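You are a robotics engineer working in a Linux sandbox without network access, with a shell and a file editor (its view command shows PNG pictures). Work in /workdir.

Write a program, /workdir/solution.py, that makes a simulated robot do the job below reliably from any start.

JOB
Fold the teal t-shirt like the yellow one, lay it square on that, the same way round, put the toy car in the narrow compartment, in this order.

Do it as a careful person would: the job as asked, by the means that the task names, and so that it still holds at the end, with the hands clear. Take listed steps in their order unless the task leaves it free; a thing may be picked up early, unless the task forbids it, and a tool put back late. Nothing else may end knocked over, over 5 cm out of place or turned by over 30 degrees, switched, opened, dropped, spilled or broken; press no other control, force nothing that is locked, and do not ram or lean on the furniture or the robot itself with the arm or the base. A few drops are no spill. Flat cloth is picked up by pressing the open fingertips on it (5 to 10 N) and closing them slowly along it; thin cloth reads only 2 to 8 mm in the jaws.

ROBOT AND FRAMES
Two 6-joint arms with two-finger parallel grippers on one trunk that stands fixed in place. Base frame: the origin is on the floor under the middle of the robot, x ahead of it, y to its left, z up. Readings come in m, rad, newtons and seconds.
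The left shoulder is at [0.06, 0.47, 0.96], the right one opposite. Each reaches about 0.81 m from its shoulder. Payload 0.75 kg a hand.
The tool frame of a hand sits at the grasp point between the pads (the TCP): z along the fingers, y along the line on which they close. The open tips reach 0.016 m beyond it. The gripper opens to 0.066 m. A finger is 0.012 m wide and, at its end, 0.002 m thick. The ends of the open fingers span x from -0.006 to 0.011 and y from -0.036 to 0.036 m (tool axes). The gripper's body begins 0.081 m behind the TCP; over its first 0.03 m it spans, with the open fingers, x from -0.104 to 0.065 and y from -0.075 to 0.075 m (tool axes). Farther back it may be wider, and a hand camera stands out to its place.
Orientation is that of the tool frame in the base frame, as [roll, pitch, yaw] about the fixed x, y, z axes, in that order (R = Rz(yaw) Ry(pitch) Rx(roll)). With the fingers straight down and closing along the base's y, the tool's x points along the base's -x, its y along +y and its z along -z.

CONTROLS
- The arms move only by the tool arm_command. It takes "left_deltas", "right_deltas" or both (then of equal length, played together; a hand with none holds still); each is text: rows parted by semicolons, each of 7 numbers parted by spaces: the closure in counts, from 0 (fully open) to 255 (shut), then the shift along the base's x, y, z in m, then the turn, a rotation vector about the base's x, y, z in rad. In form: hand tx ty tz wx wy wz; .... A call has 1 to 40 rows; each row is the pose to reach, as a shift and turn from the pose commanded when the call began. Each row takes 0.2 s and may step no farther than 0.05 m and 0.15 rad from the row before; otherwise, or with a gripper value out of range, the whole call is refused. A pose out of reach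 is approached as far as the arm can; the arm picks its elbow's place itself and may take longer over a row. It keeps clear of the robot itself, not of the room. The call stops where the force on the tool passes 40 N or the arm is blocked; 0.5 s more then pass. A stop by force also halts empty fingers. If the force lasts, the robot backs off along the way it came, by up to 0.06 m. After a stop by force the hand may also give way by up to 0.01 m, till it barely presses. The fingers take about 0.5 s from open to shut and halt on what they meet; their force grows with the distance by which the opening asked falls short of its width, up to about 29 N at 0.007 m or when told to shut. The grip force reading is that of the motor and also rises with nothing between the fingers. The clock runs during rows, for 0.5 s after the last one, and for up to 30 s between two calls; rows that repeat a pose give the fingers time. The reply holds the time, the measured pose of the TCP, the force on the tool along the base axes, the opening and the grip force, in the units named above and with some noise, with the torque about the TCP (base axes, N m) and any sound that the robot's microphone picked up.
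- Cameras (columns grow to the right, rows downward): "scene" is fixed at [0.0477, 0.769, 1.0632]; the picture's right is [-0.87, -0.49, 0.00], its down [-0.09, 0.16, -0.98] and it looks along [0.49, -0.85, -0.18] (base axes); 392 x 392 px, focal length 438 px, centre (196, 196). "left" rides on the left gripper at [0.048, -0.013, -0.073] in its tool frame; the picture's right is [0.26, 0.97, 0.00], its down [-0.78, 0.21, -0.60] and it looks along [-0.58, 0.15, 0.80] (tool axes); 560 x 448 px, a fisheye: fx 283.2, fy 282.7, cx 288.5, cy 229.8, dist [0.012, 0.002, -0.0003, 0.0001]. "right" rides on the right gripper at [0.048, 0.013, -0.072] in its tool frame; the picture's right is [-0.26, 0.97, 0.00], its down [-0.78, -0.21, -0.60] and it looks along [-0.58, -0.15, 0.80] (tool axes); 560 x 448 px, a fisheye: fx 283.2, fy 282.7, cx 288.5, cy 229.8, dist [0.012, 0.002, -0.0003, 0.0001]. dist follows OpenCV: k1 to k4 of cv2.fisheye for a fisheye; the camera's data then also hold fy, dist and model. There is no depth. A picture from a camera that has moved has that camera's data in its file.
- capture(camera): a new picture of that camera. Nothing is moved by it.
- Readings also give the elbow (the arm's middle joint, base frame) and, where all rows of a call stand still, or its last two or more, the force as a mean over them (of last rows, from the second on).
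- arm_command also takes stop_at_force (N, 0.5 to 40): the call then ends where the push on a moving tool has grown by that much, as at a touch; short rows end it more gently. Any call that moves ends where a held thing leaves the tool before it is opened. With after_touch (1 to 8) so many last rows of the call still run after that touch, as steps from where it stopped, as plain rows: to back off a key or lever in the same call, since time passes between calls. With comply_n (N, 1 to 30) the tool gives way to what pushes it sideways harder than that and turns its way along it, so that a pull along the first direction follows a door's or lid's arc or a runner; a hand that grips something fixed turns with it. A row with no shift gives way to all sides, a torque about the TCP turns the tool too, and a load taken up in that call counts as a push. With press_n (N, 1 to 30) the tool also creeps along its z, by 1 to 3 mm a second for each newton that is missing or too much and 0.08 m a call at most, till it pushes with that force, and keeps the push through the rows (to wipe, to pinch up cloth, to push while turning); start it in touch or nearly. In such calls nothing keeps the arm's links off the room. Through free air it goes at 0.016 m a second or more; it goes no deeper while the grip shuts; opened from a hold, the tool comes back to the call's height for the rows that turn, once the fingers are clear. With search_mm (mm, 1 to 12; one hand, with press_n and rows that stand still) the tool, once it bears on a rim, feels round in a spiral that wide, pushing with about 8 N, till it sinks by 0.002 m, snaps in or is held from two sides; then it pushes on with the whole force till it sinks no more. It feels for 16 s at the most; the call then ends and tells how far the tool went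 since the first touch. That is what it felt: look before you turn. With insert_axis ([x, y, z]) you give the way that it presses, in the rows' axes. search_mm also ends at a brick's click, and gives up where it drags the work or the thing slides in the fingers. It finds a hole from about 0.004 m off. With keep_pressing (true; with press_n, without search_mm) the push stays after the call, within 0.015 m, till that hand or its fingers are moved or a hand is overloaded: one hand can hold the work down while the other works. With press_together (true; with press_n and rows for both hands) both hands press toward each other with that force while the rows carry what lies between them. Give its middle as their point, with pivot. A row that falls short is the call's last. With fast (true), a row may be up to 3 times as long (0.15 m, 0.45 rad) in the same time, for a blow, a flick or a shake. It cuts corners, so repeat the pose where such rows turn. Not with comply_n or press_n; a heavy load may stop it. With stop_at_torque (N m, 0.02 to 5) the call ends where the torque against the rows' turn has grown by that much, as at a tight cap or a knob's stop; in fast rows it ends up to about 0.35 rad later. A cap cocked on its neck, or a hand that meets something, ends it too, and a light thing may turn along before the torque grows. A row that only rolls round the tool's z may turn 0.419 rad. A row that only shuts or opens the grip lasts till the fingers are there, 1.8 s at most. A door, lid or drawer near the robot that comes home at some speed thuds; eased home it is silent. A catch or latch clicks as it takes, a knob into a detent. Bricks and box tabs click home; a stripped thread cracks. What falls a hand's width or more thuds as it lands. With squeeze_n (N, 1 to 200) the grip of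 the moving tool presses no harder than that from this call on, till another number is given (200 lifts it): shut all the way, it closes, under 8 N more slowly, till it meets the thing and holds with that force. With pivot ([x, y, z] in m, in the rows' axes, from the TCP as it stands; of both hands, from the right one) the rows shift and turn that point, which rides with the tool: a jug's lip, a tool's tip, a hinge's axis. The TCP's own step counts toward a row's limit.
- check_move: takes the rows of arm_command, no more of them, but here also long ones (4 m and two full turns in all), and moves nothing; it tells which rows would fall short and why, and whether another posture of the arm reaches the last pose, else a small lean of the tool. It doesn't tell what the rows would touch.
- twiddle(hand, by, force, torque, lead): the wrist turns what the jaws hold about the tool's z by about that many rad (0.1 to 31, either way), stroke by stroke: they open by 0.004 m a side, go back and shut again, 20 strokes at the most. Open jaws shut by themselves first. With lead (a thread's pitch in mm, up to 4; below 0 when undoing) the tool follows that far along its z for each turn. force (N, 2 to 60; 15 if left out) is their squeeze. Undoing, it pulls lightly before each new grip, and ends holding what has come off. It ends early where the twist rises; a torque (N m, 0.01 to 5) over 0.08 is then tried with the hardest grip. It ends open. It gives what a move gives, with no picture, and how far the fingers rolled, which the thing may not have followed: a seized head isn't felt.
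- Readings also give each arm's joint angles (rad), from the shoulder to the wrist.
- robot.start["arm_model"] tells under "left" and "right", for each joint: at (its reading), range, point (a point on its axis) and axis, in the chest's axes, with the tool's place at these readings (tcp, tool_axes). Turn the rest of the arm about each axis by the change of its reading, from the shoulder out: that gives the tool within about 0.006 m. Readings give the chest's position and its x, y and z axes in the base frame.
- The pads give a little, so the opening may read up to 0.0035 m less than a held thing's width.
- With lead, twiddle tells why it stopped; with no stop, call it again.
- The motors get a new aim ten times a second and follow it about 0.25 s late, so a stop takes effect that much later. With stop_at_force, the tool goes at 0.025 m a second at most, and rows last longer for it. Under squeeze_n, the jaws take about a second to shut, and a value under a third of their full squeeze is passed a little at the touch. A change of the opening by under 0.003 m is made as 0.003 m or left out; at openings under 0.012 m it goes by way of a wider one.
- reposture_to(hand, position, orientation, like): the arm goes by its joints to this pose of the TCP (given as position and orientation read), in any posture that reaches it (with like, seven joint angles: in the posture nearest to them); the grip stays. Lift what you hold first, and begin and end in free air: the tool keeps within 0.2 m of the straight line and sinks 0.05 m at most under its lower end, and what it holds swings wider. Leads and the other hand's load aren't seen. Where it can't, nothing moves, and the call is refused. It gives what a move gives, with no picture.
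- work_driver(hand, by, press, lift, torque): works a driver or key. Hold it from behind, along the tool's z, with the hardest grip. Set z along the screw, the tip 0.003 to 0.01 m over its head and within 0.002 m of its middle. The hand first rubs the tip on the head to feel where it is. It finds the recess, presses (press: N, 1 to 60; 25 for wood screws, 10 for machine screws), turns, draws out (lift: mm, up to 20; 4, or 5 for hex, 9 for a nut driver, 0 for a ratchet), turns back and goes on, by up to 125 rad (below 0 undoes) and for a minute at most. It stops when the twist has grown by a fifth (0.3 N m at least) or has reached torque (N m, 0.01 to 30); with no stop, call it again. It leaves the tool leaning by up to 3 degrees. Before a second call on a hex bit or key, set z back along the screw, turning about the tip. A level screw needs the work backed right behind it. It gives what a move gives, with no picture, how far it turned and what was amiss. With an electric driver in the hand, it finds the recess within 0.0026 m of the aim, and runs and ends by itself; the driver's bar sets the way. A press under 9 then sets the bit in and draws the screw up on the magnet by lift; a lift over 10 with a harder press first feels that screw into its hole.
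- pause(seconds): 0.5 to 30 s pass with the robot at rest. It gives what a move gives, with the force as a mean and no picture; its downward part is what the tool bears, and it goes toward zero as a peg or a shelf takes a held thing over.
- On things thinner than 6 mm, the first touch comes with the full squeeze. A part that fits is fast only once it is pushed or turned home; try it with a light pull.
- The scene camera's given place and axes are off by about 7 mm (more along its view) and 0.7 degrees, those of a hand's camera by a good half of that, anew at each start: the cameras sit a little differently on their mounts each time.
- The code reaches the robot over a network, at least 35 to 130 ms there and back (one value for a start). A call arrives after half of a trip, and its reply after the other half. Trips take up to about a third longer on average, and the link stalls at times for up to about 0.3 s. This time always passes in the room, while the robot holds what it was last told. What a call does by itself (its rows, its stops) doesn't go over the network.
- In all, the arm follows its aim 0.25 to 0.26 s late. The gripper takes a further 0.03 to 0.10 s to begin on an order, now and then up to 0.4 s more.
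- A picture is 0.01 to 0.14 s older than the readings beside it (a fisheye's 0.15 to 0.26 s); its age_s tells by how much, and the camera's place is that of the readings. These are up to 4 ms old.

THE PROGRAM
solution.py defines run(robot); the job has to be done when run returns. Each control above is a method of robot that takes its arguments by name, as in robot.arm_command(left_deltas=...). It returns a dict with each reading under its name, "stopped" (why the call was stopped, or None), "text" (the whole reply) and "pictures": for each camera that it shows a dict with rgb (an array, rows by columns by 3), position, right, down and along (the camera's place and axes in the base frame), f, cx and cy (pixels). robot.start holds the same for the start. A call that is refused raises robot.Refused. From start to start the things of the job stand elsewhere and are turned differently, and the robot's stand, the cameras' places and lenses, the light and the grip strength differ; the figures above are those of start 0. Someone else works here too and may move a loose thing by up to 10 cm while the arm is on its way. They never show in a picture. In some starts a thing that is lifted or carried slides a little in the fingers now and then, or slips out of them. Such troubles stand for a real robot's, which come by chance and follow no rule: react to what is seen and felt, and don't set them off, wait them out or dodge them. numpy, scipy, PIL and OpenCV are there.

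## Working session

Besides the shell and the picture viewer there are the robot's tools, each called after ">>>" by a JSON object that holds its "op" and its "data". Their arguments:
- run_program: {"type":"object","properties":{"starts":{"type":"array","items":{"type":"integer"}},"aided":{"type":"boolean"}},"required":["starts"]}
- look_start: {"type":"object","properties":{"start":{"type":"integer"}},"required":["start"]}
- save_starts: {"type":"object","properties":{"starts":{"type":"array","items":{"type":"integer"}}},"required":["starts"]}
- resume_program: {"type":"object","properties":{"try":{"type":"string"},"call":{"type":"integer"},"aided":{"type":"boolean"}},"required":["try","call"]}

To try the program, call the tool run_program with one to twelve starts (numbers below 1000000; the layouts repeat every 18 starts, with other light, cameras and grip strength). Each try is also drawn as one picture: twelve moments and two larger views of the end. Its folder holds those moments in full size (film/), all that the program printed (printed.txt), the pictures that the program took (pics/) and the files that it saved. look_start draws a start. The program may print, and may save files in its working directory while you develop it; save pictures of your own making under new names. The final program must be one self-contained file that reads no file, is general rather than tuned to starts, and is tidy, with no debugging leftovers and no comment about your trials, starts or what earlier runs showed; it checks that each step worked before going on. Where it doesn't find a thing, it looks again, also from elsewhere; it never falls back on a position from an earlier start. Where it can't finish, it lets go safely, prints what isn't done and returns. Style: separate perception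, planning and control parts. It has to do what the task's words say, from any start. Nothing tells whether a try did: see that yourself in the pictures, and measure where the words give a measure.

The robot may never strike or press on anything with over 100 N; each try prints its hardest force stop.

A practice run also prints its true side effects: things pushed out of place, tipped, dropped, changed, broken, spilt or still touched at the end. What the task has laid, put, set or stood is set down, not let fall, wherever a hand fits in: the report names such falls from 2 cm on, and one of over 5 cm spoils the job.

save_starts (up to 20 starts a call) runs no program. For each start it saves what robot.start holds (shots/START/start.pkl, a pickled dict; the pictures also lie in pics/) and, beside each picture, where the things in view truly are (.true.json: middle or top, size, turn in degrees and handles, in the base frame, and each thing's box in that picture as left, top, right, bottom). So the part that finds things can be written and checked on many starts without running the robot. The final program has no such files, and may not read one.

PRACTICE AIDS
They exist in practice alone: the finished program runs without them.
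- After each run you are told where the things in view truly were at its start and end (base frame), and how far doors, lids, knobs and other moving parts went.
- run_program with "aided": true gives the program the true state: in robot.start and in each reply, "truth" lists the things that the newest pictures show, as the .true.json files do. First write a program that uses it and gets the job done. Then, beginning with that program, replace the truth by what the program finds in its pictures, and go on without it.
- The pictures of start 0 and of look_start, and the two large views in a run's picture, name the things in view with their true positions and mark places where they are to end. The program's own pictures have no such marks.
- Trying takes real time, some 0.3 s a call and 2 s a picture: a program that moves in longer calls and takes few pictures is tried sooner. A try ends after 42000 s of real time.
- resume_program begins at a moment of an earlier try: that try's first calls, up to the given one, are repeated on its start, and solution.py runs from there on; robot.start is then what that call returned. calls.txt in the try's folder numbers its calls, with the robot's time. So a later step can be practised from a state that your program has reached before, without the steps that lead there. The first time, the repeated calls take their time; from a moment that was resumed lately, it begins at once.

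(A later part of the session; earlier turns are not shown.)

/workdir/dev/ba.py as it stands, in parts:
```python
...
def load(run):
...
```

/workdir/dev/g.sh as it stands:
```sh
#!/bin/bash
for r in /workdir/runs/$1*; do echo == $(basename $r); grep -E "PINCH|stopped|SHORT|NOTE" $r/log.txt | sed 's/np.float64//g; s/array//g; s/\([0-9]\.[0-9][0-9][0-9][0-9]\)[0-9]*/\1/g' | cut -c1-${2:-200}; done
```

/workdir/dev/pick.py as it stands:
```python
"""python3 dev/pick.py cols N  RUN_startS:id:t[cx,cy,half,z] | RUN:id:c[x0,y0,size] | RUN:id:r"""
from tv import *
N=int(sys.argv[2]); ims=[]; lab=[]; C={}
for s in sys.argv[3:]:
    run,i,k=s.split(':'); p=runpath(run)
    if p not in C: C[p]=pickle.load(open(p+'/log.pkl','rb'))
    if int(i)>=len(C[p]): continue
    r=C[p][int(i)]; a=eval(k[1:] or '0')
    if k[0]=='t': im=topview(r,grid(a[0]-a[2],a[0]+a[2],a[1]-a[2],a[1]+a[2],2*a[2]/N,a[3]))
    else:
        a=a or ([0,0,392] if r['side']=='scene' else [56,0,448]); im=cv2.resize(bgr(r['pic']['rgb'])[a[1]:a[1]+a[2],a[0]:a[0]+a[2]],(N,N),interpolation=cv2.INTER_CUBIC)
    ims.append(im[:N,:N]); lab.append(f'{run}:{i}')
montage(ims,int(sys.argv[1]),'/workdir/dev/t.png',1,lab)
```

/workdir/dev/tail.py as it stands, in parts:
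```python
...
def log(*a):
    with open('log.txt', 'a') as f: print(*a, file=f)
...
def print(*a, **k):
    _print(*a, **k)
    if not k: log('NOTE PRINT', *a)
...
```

View /workdir/dev/t.png

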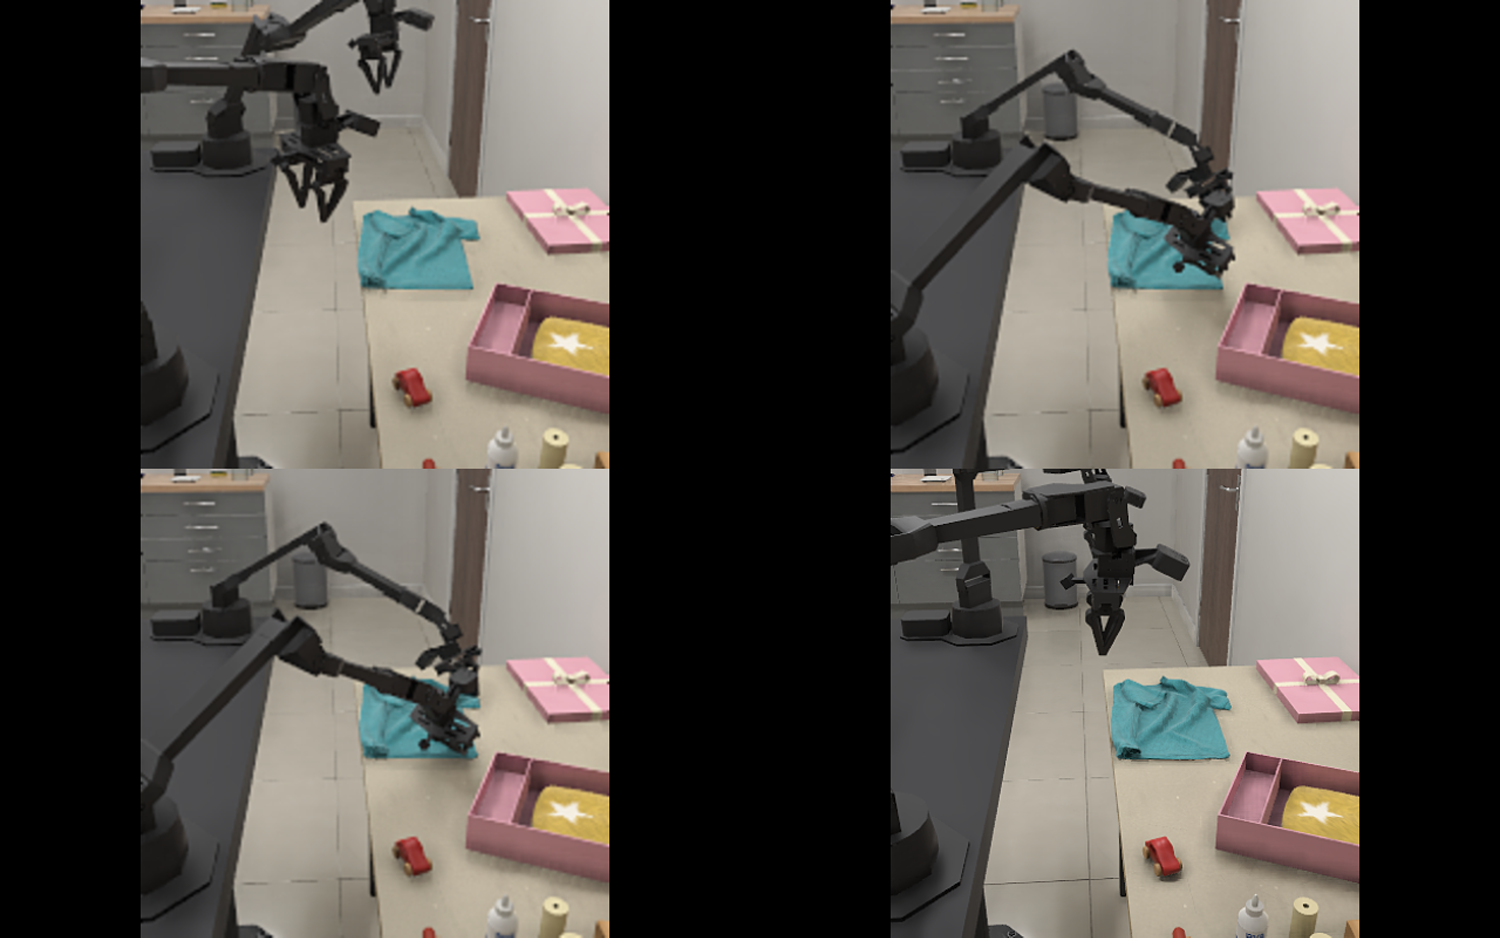

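```bash
cd /workdir; sed -n '/STEP lay_on_pile/,$p' runs/049_start16/log.txt | cut -c1-200 | head -90
```

```text
NOTE STEP lay_on_pile after call 146 t=242.4 real=950
  #147 t=248.4 (956s) views_of right tip=[ 0.3606 -0.3773  0.9768] e=[ 1.9  0.7 -4.2] eR=[-0.2  0.8 -0. ] w=0.0657 m=0.12 F=[12.4, 4.7, 0.2]
  #147 t=248.4 (956s) views_of left tip=[0.3313 0.4188 1.0464] e=[ 1.3 -1.1 -3.7] eR=[0.  0.7 0.3] w=0.0659 m=0.62 F=[11.4, -2.9, 3.8]
  shot 39 right [[0.521, 0.16, 0.747], [0.504, 0.11, 0.748], [0.458, 0.086, 0.752], [0.428, 0.13, 0.746]] [0.522, 0.116, 0.751] 0.788
NOTE find_car c=[ 0.38  -0.418] yaw=-175 size=[0.074 0.041]
  #150 t=252.3 (962s) views_of left tip=[0.355  0.0946 1.0311] e=[1.4 1.5 0.1] eR=[ 0.  -0.2  0.4] w=0.0659 m=0.50 F=[-11.4, 15.1, -9.1]
  #150 t=252.3 (962s) views_of right tip=[ 0.3013 -0.2493  0.9998] e=[ 1.3  0.6 -0.1] eR=[-0.2 -0.1 -0.3] w=0.0657 m=0.79 F=[-8.1, -6.9, -5.3]
  shot 40 left [[0.521, 0.16, 0.747], [0.504, 0.11, 0.748], [0.458, 0.086, 0.752], [0.428, 0.13, 0.746]] [0.522, 0.116, 0.751] 0.788
NOTE find_shirt n=1 shot=40 c=[0.46  0.115] yaw=4 size=[0.189 0.195] fill=0.86 star=[0.4425 0.1207] whole=True
  #153 t=255.5 (966s) views_of left tip=[0.3541 0.1554 1.0265] e=[ 1.5 -0.6 -4.6] eR=[0.7 0.2 0. ] w=0.0659 m=0.51 F=[11.4, -14.0, 4.7]
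  #153 t=255.5 (966s) views_of right tip=[ 0.3011 -0.2485  0.9998] e=[ 1.   1.4 -0.1] eR=[-0.2 -0.2 -0.1] w=0.0657 m=0.79 F=[-2.1, -0.7, 0.7]
  shot 41 left [[0.521, 0.16, 0.747], [0.504, 0.11, 0.748], [0.458, 0.086, 0.752], [0.428, 0.13, 0.746]] [0.522, 0.116, 0.751] 0.788
NOTE find_shirt n=2 shot=41 c=[0.46  0.114] yaw=4 size=[0.189 0.194] fill=0.86 star=[0.4423 0.1203] whole=True
NOTE box_for_laying c=[ 0.4  -0.24] yaw=15 size=[0.31 0.21]
  #156 t=259.0 (971s) views_of right tip=[ 0.4812 -0.2069  1.0713] e=[ 1.8 -1.4 -1.3] eR=[-0.4  0.2 -0.2] w=0.0657 m=0.32 F=[-19.9, -12.4, -13.4]
  #156 t=259.0 (971s) views_of left tip=[0.3321 0.4185 1.0458] e=[ 2.1 -1.4 -4.2] eR=[ 0.1  0.6 -0. ] w=0.0659 m=0.60 F=[10.5, -3.7, 5.4]
  shot 42 right [[0.521, 0.16, 0.747], [0.504, 0.11, 0.748], [0.458, 0.086, 0.752], [0.428, 0.13, 0.746]] [0.522, 0.116, 0.751] 0.788
  #159 t=262.4 (976s) views_of right tip=[ 0.4915 -0.2562  1.0634] e=[ 2.8 -1.  -7.5] eR=[-0.6  0.6 -0.2] w=0.0657 m=0.32 F=[22.5, 11.4, 9.6]
  #159 t=262.4 (976s) views_of left tip=[0.3308 0.4199 1.0458] e=[ 0.8 -0.  -4.2] eR=[ 0.1  0.6 -0. ] w=0.0659 m=0.62 F=[9.5, -2.7, 3.2]
  shot 43 right [[0.521, 0.16, 0.747], [0.504, 0.11, 0.748], [0.458, 0.086, 0.752], [0.428, 0.13, 0.746]] [0.522, 0.116, 0.751] 0.788
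NOTE find_box c=[ 0.53  -0.231] yaw=1 size=[0.308 0.213]
  #162 t=267.5 (982s) move_box right tip=[ 0.3738 -0.2323  0.9052] e=[-1.2  1.  -4.8] eR=[-0.2  0.6 -0.2] w=0.0297 m=0.37 F=[12.8, 9.7, -1.0]
  #163 t=269.5 (985s) move right tip=[ 0.3741 -0.2317  0.7873] e=[-0.9  1.6  0.3] eR=[0.3 0.1 0.2] w=0.0297 m=0.71 F=[3.2, 2.1, 5.3]
  #164 t=271.1 (987s) _logged_set right tip=[ 0.3741 -0.2314  0.7856] e=[-0.9  1.9 -1.4] eR=[ 0.3 -0.1  0.1] w=0.0027 m=0.71 F=[2.8, 2.4, 6.6]
NOTE SHUT {'right': (0.0027, [0.374, -0.231, 0.786])}
  #165 t=273.0 (993s) move right tip=[ 0.2523 -0.2754  0.7863] e=[ 2.   4.7 -0.7] eR=[ 0.3 -0.4  1.4] w=0.0032 m=0.50 F=[10.6, 13.1, -8.1]
  #166 t=274.0 (995s) _logged_set right tip=[ 0.2496 -0.2783  0.7856] e=[-0.8  1.8 -1.4] eR=[0.1 0.2 0.6] w=0.0302 m=0.50 F=[5.5, 7.5, -7.1]
  #167 t=275.4 (996s) move right tip=[ 0.2489 -0.2787  0.8835] e=[-1.4  1.4 -3.5] eR=[-0.2  0.4  0.6] w=0.0302 m=0.60 F=[-0.2, 0.5, -9.8]
  #168 t=278.4 (1000s) views_of right tip=[ 0.3615 -0.2093  1.0697] e=[ 1.7 -0.6 -1.2] eR=[-0.2  0.  -0.1] w=0.0659 m=0.50 F=[-12.0, -9.4, -8.2]
  #168 t=278.4 (1000s) views_of left tip=[0.3308 0.4199 1.0458] e=[ 0.8 -0.  -4.2] eR=[ 0.1  0.6 -0. ] w=0.0659 m=0.62 F=[10.4, -2.7, 3.0]
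  shot 44 right [[0.521, 0.16, 0.747], [0.504, 0.11, 0.748], [0.458, 0.086, 0.752], [0.428, 0.13, 0.746]] [0.522, 0.116, 0.751] 0.788
  #171 t=281.6 (1005s) views_of right tip=[ 0.361  -0.2649  1.0652] e=[ 2.6 -0.1 -5.7] eR=[-0.6  0.3 -0.4] w=0.0659 m=0.51 F=[11.6, 9.1, 6.6]
  #171 t=281.6 (1005s) views_of left tip=[0.3308 0.4199 1.0458] e=[ 0.8 -0.  -4.2] eR=[ 0.1  0.6 -0. ] w=0.0659 m=0.62 F=[9.7, -3.0, 3.7]
  shot 45 right [[0.521, 0.16, 0.747], [0.504, 0.11, 0.748], [0.458, 0.086, 0.752], [0.428, 0.13, 0.746]] [0.522, 0.116, 0.751] 0.788
NOTE find_box c=[ 0.397 -0.225] yaw=20 size=[0.308 0.213]
  #174 t=287.3 (1013s) move_box right tip=[ 0.2513 -0.2765  0.9066] e=[ 0.2  1.7 -3.3] eR=[-0.1  0.5 -0.4] w=0.03 m=0.57 F=[9.0, 8.8, -0.2]
  #175 t=289.3 (1015s) move right tip=[ 0.2506 -0.2768  0.7875] e=[-0.6  1.6  0.5] eR=[ 0.5 -0.2  0.2] w=0.03 m=0.51 F=[1.7, 2.0, 5.8]
  #176 t=290.8 (1018s) _logged_set right tip=[ 0.25   -0.2772  0.7862] e=[-1.1  1.2 -0.8] eR=[ 0.4 -0.   0.3] w=0.0027 m=0.51 F=[-0.1, 0.1, 3.6]
NOTE SHUT {'right': (0.0027, [0.25, -0.277, 0.786])}
  #177 t=291.8 (1020s) move right tip=[ 0.2504 -0.2775  0.7864] e=[ 0.   2.6 -0.6] eR=[ 0.2 -0.2  1.8] w=0.0034 m=0.50 F=[6.2, 10.6, -1.3]
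  #178 t=292.8 (1022s) _logged_set right tip=[ 0.2502 -0.2807  0.7856] e=[-0.2 -0.6 -1.4] eR=[-0.   0.1 -0.7] w=0.0302 m=0.50 F=[3.2, 3.1, -5.8]
  #179 t=294.2 (1024s) move right tip=[ 0.2498 -0.2809  0.8821] e=[-0.5 -0.8 -4.9] eR=[-0.4  0.4 -0.6] w=0.0302 m=0.60 F=[1.1, 0.2, -9.2]
  #180 t=297.2 (1028s) views_of right tip=[ 0.3604 -0.2093  1.0693] e=[ 0.6 -0.6 -1.6] eR=[-0.1  0.1 -0.1] w=0.0659 m=0.50 F=[-11.1, -9.2, -8.3]
  #180 t=297.2 (1028s) views_of left tip=[0.3308 0.4199 1.0457] e=[ 0.8 -0.  -4.3] eR=[ 0.1  0.6 -0. ] w=0.0659 m=0.62 F=[5.3, -1.2, -2.1]
  shot 46 right [[0.521, 0.16, 0.747], [0.504, 0.11, 0.748], [0.458, 0.086, 0.752], [0.428, 0.13, 0.746]] [0.522, 0.116, 0.751] 0.788
  #183 t=300.5 (1033s) views_of right tip=[ 0.3605 -0.2645  1.0658] e=[ 2.1  0.3 -5.2] eR=[-0.4  0.2 -0.3] w=0.0659 m=0.51 F=[13.4, 9.1, 6.2]
  #183 t=300.5 (1033s) views_of left tip=[0.3308 0.4199 1.0457] e=[ 0.8 -0.  -4.3] eR=[ 0.1  0.6 -0. ] w=0.0659 m=0.62 F=[8.0, -1.9, 2.0]
  shot 47 right [[0.521, 0.16, 0.747], [0.504, 0.11, 0.748], [0.458, 0.086, 0.752], [0.428, 0.13, 0.746]] [0.522, 0.116, 0.751] 0.788
NOTE find_box c=[ 0.394 -0.223] yaw=21 size=[0.309 0.213]
  #186 t=306.2 (1041s) move_box right tip=[ 0.2483 -0.2785  0.9058] e=[-0.7  0.2 -4.2] eR=[-0.3  0.6 -0.1] w=0.03 m=0.57 F=[8.7, 8.4, 0.0]
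  #187 t=308.3 (1044s) move right tip=[ 0.2484 -0.2773  0.787 ] e=[-0.6  1.4  0. ] eR=[0.2 0.1 0.5] w=0.03 m=0.50 F=[1.3, 1.4, 6.2]
  #188 t=310.1 (1047s) _logged_set right tip=[ 0.2486 -0.2769  0.7865] e=[-0.4  1.9 -0.5] eR=[0.4 0.1 0.5] w=0.0027 m=0.50 F=[1.9, 2.5, 7.0]
NOTE SHUT {'right': (0.0027, [0.249, -0.277, 0.786])}
  #189 t=311.1 (1049s) move right tip=[ 0.249  -0.2771  0.7866] e=[-1.3  3.  -0.4] eR=[ 0.3 -0.1  1.5] w=0.0034 m=0.50 F=[-0.7, 6.7, 5.4]
  #190 t=313.1 (1052s) _logged_set right tip=[ 0.251  -0.2797  0.7864] e=[ 0.7  0.5 -0.6] eR=[ 0.2 -0.2 -0.6] w=0.0302 m=0.50 F=[-0.4, 0.4, 2.0]
  #191 t=314.5 (1054s) move right tip=[ 0.2496 -0.2804  0.8843] e=[-0.7 -0.3 -2.7] eR=[-0.3  0.7 -0.3] w=0.0302 m=0.60 F=[0.3, 1.7, -8.0]
NOTE PRINT Trouble in lay_on_pile: the box does not come to its place
  #192 t=315.5 (1056s) _logged_set left tip=[0.3308 0.4199 1.0457] e=[ 0.8 -0.  -4.3] eR=[ 0.1  0.6 -0. ] w=0.04 m=0.62 F=[4.9, 0.2, -1.6]
  #192 t=315.5 (1056s) _logged_set right tip=[ 0.2513 -0.2803  0.886 ] e=[ 0.9 -0.2 -1. ] eR=[-0.2  0.2 -0.7] w=0.0402 m=0.82 F=[5.5, 4.6, -4.3]
  #193 t=316.9 (1057s) move left tip=[0.3306 0.4199 1.1498] e=[ 0.6 -0.  -0.2] eR=[-0.1 -0.2 -0.2] w=0.04 m=0.29 F=[-8.4, 0.3, -9.4]
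  #193 t=316.9 (1057s) move right tip=[ 0.2504 -0.2802  0.9826] e=[ 0.  -0.1 -4.4] eR=[-0.2  0.2 -0.7] w=0.0402 m=0.84 F=[1.2, 0.1, -7.9]
NOTE STEP lay_on_pile after call 195 t=320.0 real=1061
  #196 t=321.4 (1063s) views_of right tip=[ 0.3595 -0.3774  0.9782] e=[ 1.8  0.7 -2.8] eR=[ 0.1  0.4 -0.1] w=0.0659 m=0.57 F=[12.4, 4.1, 2.6]
  #196 t=321.4 (1063s) views_of left tip=[0.3327 0.42   1.0485] e=[ 2.7  0.1 -1.5] eR=[0.1 0.4 0.2] w=0.0659 m=0.53 F=[10.2, -3.3, 6.6]
  shot 48 right [[0.521, 0.16, 0.747], [0.504, 0.11, 0.748], [0.458, 0.086, 0.752], [0.428, 0.13, 0.746]] [0.522, 0.116, 0.751] 0.788
NOTE find_car c=[ 0.38  -0.418] yaw=-175 size=[0.074 0.041]
  #199 t=325.2 (1068s) views_of left tip=[0.4228 0.0871 1.0304] e=[ 2.7  0.5 -2.3] eR=[ 0.3 -0.   0.4] w=0.0659 m=0.31 F=[-15.9, 17.8, -10.1]
  #199 t=325.2 (1068s) views_of right tip=[ 0.2997 -0.2493  0.9989] e=[-0.4  0.6 -1. ] eR=[ 0.1  0.2 -0.6] w=0.0659 m=0.79 F=[-6.9, -7.2, -4.4]
  shot 49 left [[0.521, 0.16, 0.747], [0.504, 0.11, 0.748], [0.458, 0.086, 0.752], [0.428, 0.13, 0.746]] [0.522, 0.116, 0.751] 0.788
NOTE find_shirt n=1 shot=49 c=[0.461 0.115] yaw=4 size=[0.19  0.195] fill=0.85 star=[0.4408 0.1227] whole=True
  #202 t=328.5 (1072s) views_of left tip=[0.4276 0.1419 1.0239] e=[ 0.9  0.1 -7.1] eR=[ 0.6  0.3 -0.1] w=0.0659 m=0.35 F=[16.4, -16.3, 7.2]
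  #202 t=328.5 (1072s) views_of right tip=[ 0.2991 -0.2485  0.9988] e=[-1.   1.4 -1.1] eR=[ 0.   0.1 -0.2] w=0.0659 m=0.79 F=[-5.0, -4.5, -2.3]
  shot 50 left [[0.521, 0.16, 0.747], [0.504, 0.11, 0.748], [0.458, 0.086, 0.752], [0.428, 0.13, 0.746]] [0.522, 0.116, 0.751] 0.788
NOTE find_shirt n=2 shot=50 c=[0.462 0.115] yaw=4 size=[0.189 0.194] fill=0.85 star=[0.4406 0.1213] whole=True
NOTE box_for_laying c=[ 0.4  -0.24] yaw=15 size=[0.31 0.21]
  #205 t=332.2 (1077s) views_of right tip=[ 0.3598 -0.2082  1.0686] e=[-0.   0.5 -2.3] eR=[ 0.1  0.1 -0.5] w=0.0659 m=0.50 F=[-10.8, -9.7, -8.3]
  #205 t=332.2 (1077s) views_of left tip=[0.3333 0.4164 1.0474] e=[ 3.3 -3.5 -2.6] eR=[ 0.2  0.4 -0.1] w=0.0659 m=0.47 F=[10.4, -3.2, 4.7]
  shot 51 right [[0.521, 0.16, 0.747], [0.504, 0.11, 0.748], [0.458, 0.086, 0.752], [0.428, 0.13, 0.746]] [0.522, 0.116, 0.751] 0.788
  #208 t=335.4 (1081s) views_of right tip=[ 0.3598 -0.2635  1.0662] e=[ 1.4  1.3 -4.8] eR=[-0.2  0.3 -0.2] w=0.0659 m=0.51 F=[12.7, 8.8, 7.6]
  #208 t=335.4 (1081s) views_of left tip=[0.3311 0.4206 1.0461] e=[ 1.1  0.7 -3.9] eR=[ 0.2  0.4 -0.2] w=0.0659 m=0.62 F=[11.5, -1.1, 4.7]
  shot 52 right [[0.521, 0.16, 0.747], [0.504, 0.11, 0.748], [0.458, 0.086, 0.752], [0.428, 0.13, 0.746]] [0.522, 0.116, 0.751] 0.788
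NOTE find_box c=[ 0.392 -0.223] yaw=21 size=[0.309 0.213]
  #211 t=341.1 (1088s) move_box right tip=[ 0.2468 -0.2769  0.9058] e=[-0.9  1.8 -4.2] eR=[-0.1  0.5 -0.4] w=0.03 m=0.57 F=[9.1, 7.8, 0.3]
  #212 t=343.1 (1090s) move right tip=[ 0.2476 -0.2766  0.7877] e=[-0.2  2.3  0.7] eR=[ 0.4 -0.   0.1] w=0.03 m=0.50 F=[2.7, 1.5, 6.5]
  #213 t=344.7 (1092s) _logged_set right tip=[ 0.247  -0.277   0.7861] e=[-0.7  1.8 -0.9] eR=[0.3 0.1 0.2] w=0.0027 m=0.50 F=[2.1, 3.2, 6.0]
NOTE SHUT {'right': (0.0027, [0.247, -0.277, 0.786])}
  #214 t=345.6 (1094s) move right tip=[ 0.2491 -0.2772  0.7872] e=[-1.2  2.9  0.2] eR=[ 0.2 -0.2  1.2] w=0.0034 m=0.50 F=[-6.9, -1.3, -1.4]
  #215 t=346.6 (1096s) _logged_set right tip=[ 0.2506 -0.2793  0.7872] e=[0.3 0.8 0.2] eR=[ 0.  -0.1 -0.6] w=0.0304 m=0.50 F=[-5.8, -4.3, 0.5]
  #216 t=348.0 (1097s) move right tip=[ 0.2498 -0.2803  0.8846] e=[-0.5 -0.2 -2.4] eR=[-0.3  0.3 -0.6] w=0.0304 m=0.60 F=[0.7, 1.5, -8.3]
  #217 t=351.0 (1100s) views_of right tip=[ 0.3604 -0.209   1.0689] e=[ 0.6 -0.3 -2. ] eR=[0.1 0.  0. ] w=0.0659 m=0.50 F=[-12.2, -9.0, -8.5]
```

```bash
cd /workdir; sed -n '/STEP lay_on_pile/,$p' runs/049_start16/log.txt | cut -c1-200 | grep -n -B6 -A8 "STOP" | head -60; python3 dev/pick.py 3 520 049_start16:31:t[0.44,0.13,0.24,0.745] 049_start16:32:t[0.44,0.13,0.24,0.745] 049_start16:34:t[0.44,0.13,0.24,0.745] 049_start16:36:t[0.44,0.13,0.24,0.745] 049_start16:37:r 049_start16:38:r 049_start16:41:t[0.46,0.115,0.14,0.76] 049_start16:40:t[0.46,0.115,0.14,0.76] 049_start16:45:t[0.42,-0.2,0.3,0.79]; dev/g.sh 049_start16 | sed -n 18,50p
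```

```text
156-  shot 63 right [[0.521, 0.16, 0.747], [0.504, 0.11, 0.748], [0.458, 0.086, 0.752], [0.428, 0.13, 0.746]] [0.522, 0.116, 0.751] 0.788
157-NOTE find_box c=[ 0.398 -0.23 ] yaw=17 size=[0.309 0.214]
158-NOTE find_pile c=[ 0.432 -0.226] yaw=15 size=[0.179 0.162]
159-NOTE find_compartment c=[ 0.281 -0.267] yaw=17 size=[0.06  0.204]
160-  #272 t=430.6 (1217s) scoop left tip=[0.4889 0.2003 0.7887] e=[-1.8  0.2 -1.9] eR=[ 0.3  0.1 -0. ] w=0.0659 m=0.58 F=[1.4, 0.6, 4.2]
161-  #272 t=430.6 (1217s) scoop right tip=[0.498  0.0311 0.7956] e=[-0.2  2.5  3.1] eR=[ 0.4 -0.1 -0.1] w=0.0657 m=0.28 F=[-12.8, -9.8, 10.5]
162:NOTE STOP 432.2 stopped in row 3 (right hand): the force on the tool passed its limit at 40 N (the readings are from after the stop); the commanded pose is now the measured one
163-  #273 t=432.2 (1222s) move left tip=[0.4917 0.1971 0.7605] e=[0. 0. 0.] eR=[0. 0. 0.] w=0.0652 m=0.49 F=[-2.4, 0.9, 1.2]
164-  #273 t=432.2 (1222s) move right tip=[0.5099 0.0416 0.8008] e=[0. 0. 0.] eR=[0. 0. 0.] w=0.0657 m=0.20 F=[1.6, 2.0, 4.3]
165-NOTE SCOOP {'left': (0.0652, [0.492, 0.197, 0.76]), 'right': (0.0657, [0.51, 0.042, 0.801])}
166-NOTE PRINT Trouble in lay_on_pile: a hand has come down on something
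167-  #274 t=433.2 (1235s) _logged_set left tip=[0.4917 0.1976 0.7601] e=[-0.   0.4 -0.4] eR=[ 0.2 -0.1  0. ] w=0.0402 m=0.50 F=[2.0, 0.0, -0.4]
168-  #274 t=433.2 (1235s) _logged_set right tip=[0.5105 0.0422 0.8012] e=[0.5 0.6 0.4] eR=[ 0.1 -0.2  0. ] w=0.0398 m=0.26 F=[7.9, 6.7, 0.5]
169-  #275 t=434.8 (1248s) move left tip=[0.4964 0.1963 0.8632] e=[ 4.7 -0.9  2.7] eR=[ 0.1 -1.   0.2] w=0.0402 m=0.56 F=[-0.5, 0.5, -7.3]
170-  #275 t=434.8 (1248s) move right tip=[0.5143 0.0453 0.9094] e=[4.4 3.7 8.6] eR=[ 0.3 -0.9 -0.1] w=0.0398 m=0.30 F=[-1.0, 0.2, -7.5]
--
204-  shot 70 right [[0.521, 0.16, 0.747], [0.504, 0.11, 0.747], [0.458, 0.086, 0.752], [0.428, 0.13, 0.746]] [0.522, 0.117, 0.75] 0.787
205-NOTE find_box c=[ 0.396 -0.229] yaw=15 size=[0.308 0.213]
206-NOTE find_pile c=[ 0.431 -0.226] yaw=12 size=[0.179 0.163]
207-NOTE find_compartment c=[ 0.279 -0.261] yaw=15 size=[0.061 0.204]
208-  #305 t=477.6 (1299s) scoop left tip=[0.4903 0.203  0.788 ] e=[-1.2  1.2 -2.6] eR=[ 0.3 -0.1 -0. ] w=0.0659 m=0.58 F=[1.0, 1.1, 5.0]
209-  #305 t=477.6 (1299s) scoop right tip=[0.5001 0.0299 0.795 ] e=[1.4 1.2 2.5] eR=[-0.  0. -0.] w=0.0657 m=0.28 F=[-14.6, -12.7, 11.1]
210:NOTE STOP 479.2 stopped in row 3 (right hand): the force on the tool passed its limit at 40 N (the readings are from after the stop); the commanded pose is now the measured one
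211-  #306 t=479.2 (1302s) move left tip=[0.4928 0.1981 0.7605] e=[0. 0. 0.] eR=[0. 0. 0.] w=0.0652 m=0.49 F=[-2.4, 0.9, 2.5]
212-  #306 t=479.2 (1302s) move right tip=[0.5107 0.0404 0.7995] e=[0. 0. 0.] eR=[0. 0. 0.] w=0.0657 m=0.20 F=[-4.8, -2.5, 4.5]
213-NOTE SCOOP {'left': (0.0652, [0.493, 0.198, 0.76]), 'right': (0.0657, [0.511, 0.04, 0.799])}
214-NOTE PRINT Trouble in lay_on_pile: a hand has come down on something
215-  #307 t=480.2 (1309s) _logged_set left tip=[0.4931 0.1981 0.7605] e=[ 0.2 -0.   0. ] eR=[-0.1 -0.2 -0.2] w=0.0402 m=0.50 F=[7.7, -1.2, -1.5]
216-  #307 t=480.2 (1309s) _logged_set right tip=[0.5112 0.0411 0.8002] e=[0.5 0.7 0.7] eR=[ 0.2 -0.3  0.1] w=0.0398 m=0.25 F=[2.0, 0.9, 1.4]
217-  #308 t=481.8 (1319s) move left tip=[0.4984 0.196  0.8639] e=[ 5.6 -2.1  3.4] eR=[-0.3 -0.9 -0.1] w=0.0402 m=0.56 F=[-0.2, -1.3, -7.1]
218-  #308 t=481.8 (1319s) move right tip=[0.514  0.0444 0.906 ] e=[3.3 4.  6.5] eR=[ 0.7 -0.7  0. ] w=0.0398 m=0.30 F=[-1.2, 0.1, -7.8]
NOTE SHUT {'right': (0.0027, [0.273, -0.102, 0.784])}
NOTE find_box c=[ 0.53 -0.23] yaw=1 size=[0.308 0.213]
NOTE STEP spread after call 74 t=102.1 real=157
NOTE find_shirt n=1 shot=25 c=[0.461 0.35 ] yaw=6 size=[0.194 0.216] fill=0.72 star=None whole=True
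NOTE find_shirt n=2 shot=26 c=[0.461 0.349] yaw=6 size=[0.194 0.216] fill=0.72 star=None whole=True
NOTE fit_pattern [0.21 0.23] -42 fit=0.78
NOTE fit_pattern [0.629 0.572] 122 fit=0.83
NOTE corner_to_lift (([0.377, 0.447]), 79)
NOTE SHUT {'left': (0.0048, [0.391, 0.434, 0.741])}
NOTE hanging_ends ([[0.421, 0.068, 0.928], [0.414, 0.127, 0.932]], ([0.418, 0.119, 1.336]))
NOTE SHUT {'right': (0.0015, [0.429, 0.071, 0.918])}
NOTE find_shirt n=1 shot=29 c=[0.409 0.215] yaw=1 size=[0.287 0.405] fill=0.64 star=[0.3912 0.2214] whole=False
NOTE fit_pattern [0.201 0.068] -51 fit=1.00
NOTE SHUT {'left': (0.0034, [0.523, 0.191, 0.74])}
NOTE STEP fold_side after call 106 t=169.3 real=584
NOTE find_shirt n=1 shot=30 c=[0.424 0.126] yaw=-5 size=[0.319 0.384] fill=0.74 star=None whole=False
NOTE find_shirt n=2 shot=31 c=[0.424 0.127] yaw=-5 size=[0.319 0.385] fill=0.74 star=None whole=True
NOTE fit_pattern [ 0.363 -0.057] -0 fit=1.00
NOTE folded_edge [84 89 93 93 93 96 96 96 96 96 95 94 93 93 90 87]
NOTE SHUT {'left': (0.0035, [0.566, 0.223, 0.74]), 'right': (0.0025, [0.483, -0.054, 0.741])}
NOTE STEP fold_across after call 118 t=192.2 real=680
NOTE find_shirt n=1 shot=32 c=[0.355 0.123] yaw=-0 size=[0.162 0.385] fill=0.90 star=None whole=False
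NOTE find_shirt n=2 shot=33 c=[0.355 0.124] yaw=-0 size=[0.162 0.384] fill=0.90 star=None whole=True
NOTE STEP fold_across after call 128 t=213.2 real=751
NOTE find_shirt n=1 shot=34 c=[0.446 0.128] yaw=-17 size=[0.386 0.163] fill=0.89 star=None whole=True
NOTE find_shirt n=2 shot=35 c=[0.446 0.128] yaw=-17 size=[0.385 0.162] fill=0.89 star=None whole=True
NOTE SCOOP {'left': (0.0038, [0.361, 0.215, 0.746]), 'right': (0.005, [0.328, 0.106, 0.744])}
NOTE STEP lay_on_pile after call 146 t=242.4 real=950
NOTE find_car c=[ 0.38  -0.418] yaw=-175 size=[0.074 0.041]
NOTE find_shirt n=1 shot=40 c=[0.46  0.115] yaw=4 size=[0.189 0.195] fill=0.86 star=[0.4425 0.1207] whole=True
NOTE find_shirt n=2 shot=41 c=[0.46  0.114] yaw=4 size=[0.189 0.194] fill=0.86 star=[0.4423 0.1203] whole=True
NOTE box_for_laying c=[ 0.4  -0.24] yaw=15 size=[0.31 0.21]
NOTE find_box c=[ 0.53  -0.231] yaw=1 size=[0.308 0.213]
```

View /workdir/dev/t.png

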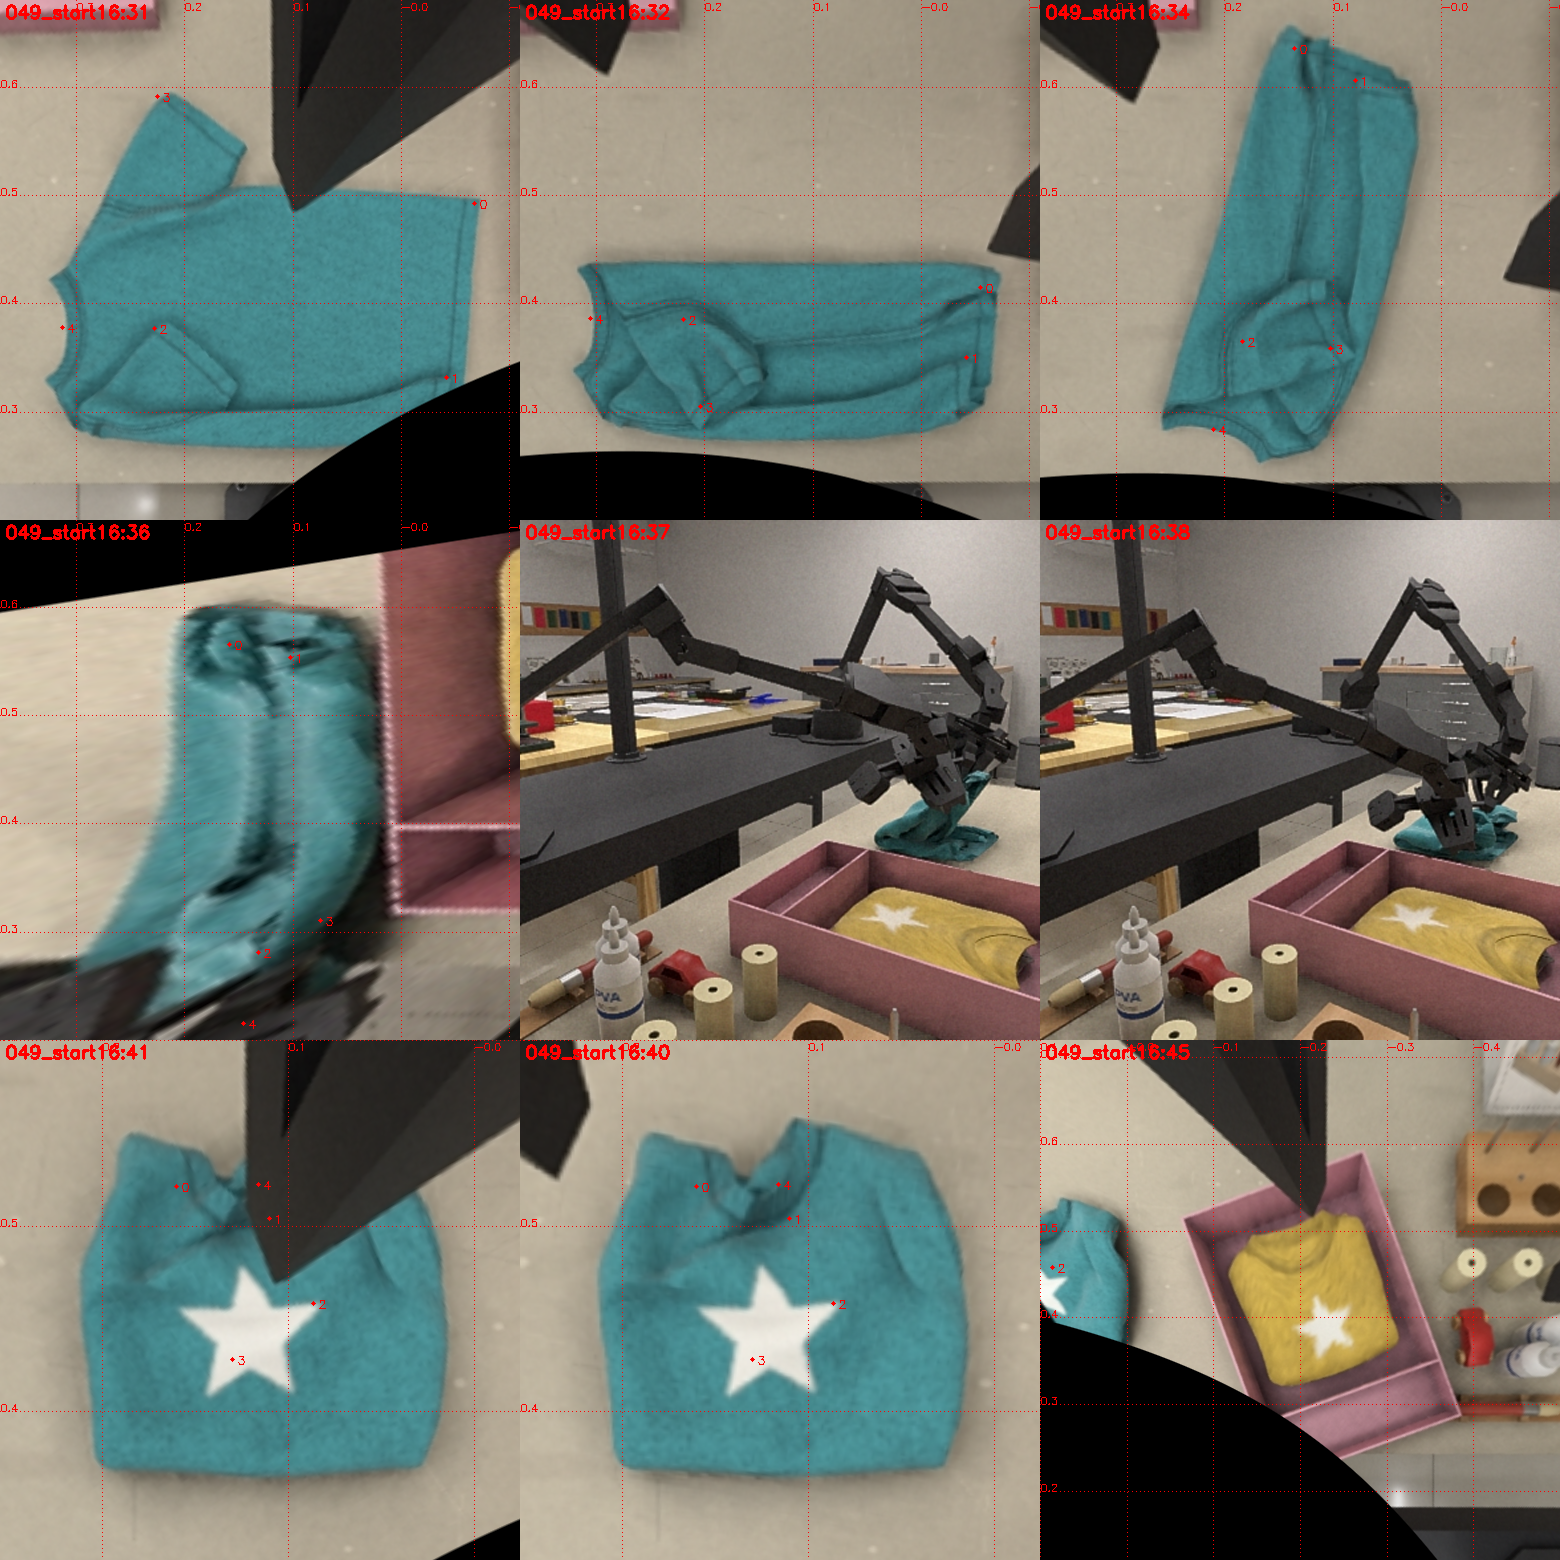

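```bash
cd /workdir; dev/g.sh 048_start0 | sed -n 16,60p; python3 - <<'E'
import pickle
for r,i in (('049_start16',40),('049_start16',32)):
    L=pickle.load(open(f'/workdir/runs/{r}/log.pkl','rb'))
    for t in L[i]['truth']:
        if t['name'][:4] in('teal','yell'): print(t)
E
grep -n "fold_across" -A14 runs/049_start16/log.txt | tail -22 | cut -c1-170; sed -n '/SCOOP/,/STEP lay/p' runs/049_start16/log.txt | head -16 | cut -c1-170
```

```text
NOTE corner_to_lift (([0.454, 0.386]), 79)
NOTE SHUT {'left': (0.0053, [0.467, 0.381, 0.74])}
NOTE hanging_ends ([[0.49, 0.054, 0.924], [0.494, 0.12, 0.932]], ([0.474, 0.118, 1.336]))
NOTE SHUT {'right': (0.0025, [0.498, 0.057, 0.914])}
NOTE find_shirt n=1 shot=22 c=[0.488 0.213] yaw=0 size=[0.294 0.404] fill=0.63 star=[0.4661 0.2252] whole=False
NOTE fit_pattern [0.281 0.066] -50 fit=1.00
NOTE SHUT {'left': (0.0036, [0.604, 0.191, 0.743])}
NOTE STEP fold_side after call 80 t=148.6 real=679
NOTE find_shirt n=2 shot=24 c=[0.482 0.136] yaw=-4 size=[0.291 0.386] fill=0.78 star=None whole=True
NOTE fit_pattern [ 0.434 -0.046] 3 fit=0.95
NOTE folded_edge [84 88 90 93 93 91 90 89 87 85 83 79 77 73 71 70]
NOTE SHUT {'left': (0.0038, [0.619, 0.233, 0.741]), 'right': (0.0029, [0.556, -0.033, 0.746])}
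NOTE STEP fold_across after call 92 t=171.1 real=852
NOTE find_shirt n=2 shot=26 c=[0.419 0.133] yaw=2 size=[0.163 0.381] fill=0.91 star=None whole=False
NOTE find_shirt n=3 shot=27 c=[0.419 0.133] yaw=3 size=[0.164 0.381] fill=0.90 star=None whole=False
NOTE find_shirt n=4 shot=28 c=[0.42  0.134] yaw=2 size=[0.164 0.381] fill=0.90 star=None whole=False
NOTE find_shirt n=5 shot=29 c=[0.419 0.134] yaw=2 size=[0.164 0.381] fill=0.90 star=None whole=True
NOTE STEP fold_across after call 111 t=202.3 real=986
NOTE find_shirt n=2 shot=31 c=[0.561 0.135] yaw=-10 size=[0.39  0.165] fill=0.88 star=None whole=True
NOTE SCOOP {'left': (0.0044, [0.459, 0.204, 0.745]), 'right': (0.0087, [0.442, 0.108, 0.75])}
NOTE STEP lay_on_pile after call 131 t=233.1 real=1229
NOTE find_shirt n=2 shot=37 c=[0.466 0.129] yaw=-0 size=[0.2   0.188] fill=0.86 star=[0.4409 0.1315] whole=False
NOTE find_shirt n=3 shot=38 c=[0.466 0.129] yaw=0 size=[0.2   0.188] fill=0.86 star=[0.4411 0.131 ] whole=False
NOTE find_shirt n=4 shot=39 c=[0.465 0.129] yaw=-1 size=[0.198 0.19 ] fill=0.86 star=[0.4411 0.131 ] whole=False
NOTE find_shirt n=5 shot=40 c=[0.466 0.129] yaw=0 size=[0.199 0.189] fill=0.86 star=[0.4412 0.1307] whole=True
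NOTE box_for_laying c=[ 0.41 -0.25] yaw=30 size=[0.311 0.213]
NOTE find_box c=[ 0.723 -0.302] yaw=8 size=[0.304 0.213]
NOTE SHUT {'right': (0.0027, [0.566, -0.321, 0.78])}
NOTE find_box c=[ 0.411 -0.257] yaw=28 size=[0.31  0.212]
NOTE find_pile c=[ 0.435 -0.242] yaw=28 size=[0.18  0.164]
NOTE find_compartment c=[ 0.304 -0.315] yaw=28 size=[0.06  0.207]
NOTE SCOOP {'left': (0.0084, [0.502, 0.194, 0.747]), 'right': (0.0063, [0.5, 0.064, 0.754])}
NOTE STEP stow_car after call 178 t=306.7 real=1615
NOTE find_box c=[ 0.41  -0.251] yaw=29 size=[0.309 0.212]
NOTE find_car c=[ 0.48  -0.466] yaw=179 size=[0.074 0.041]
NOTE find_car c=[ 0.479 -0.466] yaw=179 size=[0.074 0.041]
NOTE SHUT {'right': (0.027, [0.478, -0.464, 0.753])}
NOTE find_car c=[ 0.314 -0.312] yaw=119 size=[0.074 0.041]
NOTE STEP return_box after call 201 t=339.8 real=1683
NOTE find_box c=[ 0.41  -0.252] yaw=29 size=[0.309 0.211]
NOTE SHUT {'right': (0.0027, [0.273, -0.327, 0.784])}
NOTE PRINT undone []
{'name': 'teal t-shirt', 'centre': [0.456, 0.119, 0.756], 'corners': [[0.372, 0.201, 0.761], [0.374, 0.029, 0.756], [0.544, 0.043, 0.751], [0.541, 0.192, 0.764]], 'top_z': 0.788, 'own_corners': [[0.521, 0.16, 0.747], [0.504, 0.11, 0.748], [0.458, 0.086, 0.752], [0.428, 0.13, 0.746]], 'lies_open': 0.28, 'neck': [0.522, 0.116, 0.751]}
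{'name': 'teal t-shirt', 'centre': [0.359, 0.134, 0.748], 'corners': [[0.293, 0.288, 0.748], [0.311, -0.058, 0.745], [0.436, -0.064, 0.743], [0.434, 0.319, 0.745]], 'top_z': 0.776, 'own_corners': [[0.415, -0.055, 0.751], [0.35, -0.042, 0.747], [0.385, 0.219, 0.751], [0.305, 0.203, 0.762]], 'lies_open': 0.48, 'neck': [0.386, 0.305, 0.742]}
164-  #122 t=198.8 (689s) views_of right tip=[ 0.3011 -0.2493  0.995 ] e=[ 1.   0.7 -4.9] eR=[-0.3  0.7 -0.1] w=0.0658 m=0.79 F=[9.5, 9.3, 1.6]
165-  shot 33 left [[0.415, -0.055, 0.751], [0.35, -0.042, 0.747], [0.385, 0.219, 0.751], [0.305, 0.203, 0.762]] [0.386, 0.305, 0.742] 0.776
166-NOTE find_shirt n=2 shot=33 c=[0.355 0.124] yaw=-0 size=[0.162 0.384] fill=0.90 star=None whole=True
167-  #125 t=204.7 (695s) drag left tip=[0.3508 0.0188 0.7815] e=[-3.4  1.9 -3.5] eR=[ 0.5  0.2 -0.1] w=0.0654 m=0.28 F=[1.8, -2.1, 4.2]
168-  #126 t=205.9 (700s) move left tip=[0.3511 0.0168 0.7412] e=[-3.1 -0.1 -0.1] eR=[ 0.2  0.4 -0.4] w=0.0652 m=0.31 F=[0.0, -1.0, 7.7]
169-  #127 t=211.8 (746s) move left tip=[0.5512 0.1174 0.7464] e=[ 1.8 -1.6  5.3] eR=[-0.6 -0.4  0.2] w=0.0654 m=0.14 F=[-11.6, 9.4, -0.1]
170-  #128 t=213.2 (751s) move left tip=[0.5495 0.1208 0.8369] e=[ 0.1  1.8 -8.9] eR=[0.2 0.5 0.1] w=0.0654 m=0.20 F=[0.4, -0.8, -6.9]
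171:NOTE STEP fold_across after call 128 t=213.2 real=751
172-  #129 t=215.8 (753s) views_of left tip=[0.3421 0.1102 1.127 ] e=[ 1.1 -4.7 -5.7] eR=[ 0.2  0.2 -0.2] w=0.0654 m=0.17 F=[5.8, -7.8, 0.9]
173-  #129 t=215.8 (753s) views_of right tip=[ 0.3007 -0.25    0.996 ] e=[ 0.6 -0.  -3.9] eR=[-0.3  0.7 -0.1] w=0.0658 m=0.79 F=[8.8, 9.6, 2.1]
174-  shot 34 left [[0.635, 0.135, 0.752], [0.606, 0.079, 0.746], [0.365, 0.183, 0.75], [0.358, 0.102, 0.762]] [0.284, 0.21, 0.742] 0.776
175-NOTE find_shirt n=1 shot=34 c=[0.446 0.128] yaw=-17 size=[0.386 0.163] fill=0.89 star=None whole=True
176-  #132 t=219.0 (759s) views_of left tip=[0.3501 0.1477 1.1248] e=[ 1.2 -2.6 -6.2] eR=[ 0.5  0.5 -0.2] w=0.0654 m=0.18 F=[14.6, -17.2, 13.4]
177-  #132 t=219.0 (759s) views_of right tip=[ 0.3005 -0.2505  0.9955] e=[ 0.4 -0.6 -4.4] eR=[-0.4  0.7 -0.1] w=0.0658 m=0.79 F=[10.1, 9.0, 3.2]
178-  shot 35 left [[0.635, 0.135, 0.752], [0.606, 0.079, 0.746], [0.365, 0.183, 0.75], [0.358, 0.102, 0.762]] [0.284, 0.21, 0.742] 0.776
179-NOTE find_shirt n=2 shot=35 c=[0.446 0.128] yaw=-17 size=[0.385 0.162] fill=0.89 star=None whole=True
180-  #135 t=224.6 (766s) scoop left tip=[0.366  0.2379 0.7851] e=[-0.1  0.9  0.7] eR=[ 0.1 -0.2 -0.3] w=0.0454 m=0.27 F=[2.2, 0.5, 4.8]
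181-  #135 t=224.6 (766s) scoop right tip=[0.3176 0.0817 0.7778] e=[-2.9 -2.6 -6.7] eR=[-0.7  0.7  0.2] w=0.0448 m=0.12 F=[-7.4, -10.1, 6.7]
182-  #136 t=225.7 (768s) move left tip=[0.3662 0.2341 0.7538] e=[1.3 1.  4.4] eR=[ 0.  -0.3  0.1] w=0.0447 m=0.64 F=[-11.0, 8.9, 17.2]
183-  #136 t=225.7 (768s) move right tip=[0.3212 0.09   0.7532] e=[-0.4  1.9  3.7] eR=[0.4 0.  0.1] w=0.0448 m=0.08 F=[-7.4, -14.0, 14.6]
184-  #137 t=227.3 (775s) move left tip=[0.355  0.1984 0.7554] e=[ 0.3 -0.3 -1.4] eR=[0.1 0.  0.1] w=0.0454 m=0.65 F=[-1.3, 2.5, -4.9]
185-  #137 t=227.3 (775s) move right tip=[0.3312 0.1198 0.7534] e=[-0.8 -2.7 -2.8] eR=[-0.2  0.3 -0.1] w=0.0448 m=0.08 F=[-9.2, -13.9, 7.0]
NOTE SCOOP {'left': (0.0038, [0.361, 0.215, 0.746]), 'right': (0.005, [0.328, 0.106, 0.744])}
  #139 t=231.1 (817s) move left tip=[0.279  0.18   0.7625] e=[-1.  -1.  -2.5] eR=[-0.   0.2 -0.6] w=0.0038 m=0.47 F=[6.7, -5.9, -9.8]
  #139 t=231.1 (817s) move right tip=[0.2787 0.0586 0.76  ] e=[-1.3 -0.4 -5. ] eR=[-0.4  0.6 -0.6] w=0.005 m=0.13 F=[6.0, 13.9, -10.5]
  shot 36 scene [[0.565, 0.158, 0.749], [0.553, 0.102, 0.746], [0.281, 0.131, 0.759], [0.31, 0.074, 0.778]] [0.215, 0.145, 0.744] 0.785
  #141 t=236.9 (891s) move left tip=[0.4705 0.1821 0.8248] e=[-1.6  1.1 -0.2] eR=[ 0.3 -0.1 -0.3] w=0.0036 m=0.45 F=[-13.0, 2.6, 2.4]
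  #141 t=236.9 (891s) move right tip=[0.4703 0.0596 0.8188] e=[-1.8  0.6 -6.2] eR=[-0.7  0.  -0. ] w=0.0046 m=0.25 F=[-18.6, -15.8, 2.4]
  shot 37 scene [[0.521, 0.161, 0.748], [0.511, 0.105, 0.746], [0.468, 0.08, 0.756], [0.429, 0.13, 0.746]] [0.475, 0.113, 0.843] 0.866
  #143 t=238.5 (917s) move left tip=[0.4763 0.182  0.7687] e=[-2.9  1.  -1.3] eR=[ 0.3 -0.  -0.1] w=0.0036 m=0.53 F=[3.3, 0.2, 5.0]
  #143 t=238.5 (917s) move right tip=[0.477  0.0585 0.7653] e=[-2.1 -0.5 -4.7] eR=[-0.5 -0.1  0.5] w=0.0046 m=0.11 F=[1.7, 1.0, 4.6]
  shot 38 scene [[0.52, 0.16, 0.748], [0.505, 0.106, 0.755], [0.459, 0.086, 0.749], [0.428, 0.13, 0.746]] [0.501, 0.116, 0.789] 0.814
  #145 t=240.0 (934s) _logged_set left tip=[0.4754 0.1821 0.7652] e=[-3.8  1.1 -4.8] eR=[0.4 0.7 0.1] w=0.0403 m=0.53 F=[-9.3, 3.1, 4.8]
  #145 t=240.0 (934s) _logged_set right tip=[0.4744 0.0569 0.7593] e=[ -4.7  -2.1 -10.7] eR=[-0.8  0.8  0.5] w=0.0398 m=0.13 F=[-17.7, -15.3, 4.9]
  #146 t=242.4 (950s) move left tip=[0.4797 0.2147 0.8995] e=[ 0.6  1.6 -8.9] eR=[0.1 0.5 0. ] w=0.0403 m=0.56 F=[-0.6, -1.5, -7.2]
  #146 t=242.4 (950s) move right tip=[0.4792 0.0241 0.897 ] e=[  1.2  -2.1 -10.7] eR=[-0.9  0.7 -0.1] w=0.0398 m=0.01 F=[-1.7, -0.4, -7.5]
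NOTE STEP lay_on_pile after call 146 t=242.4 real=950
NOTE SCOOP {'left': (0.0652, [0.492, 0.197, 0.76]), 'right': (0.0657, [0.51, 0.042, 0.801])}
```

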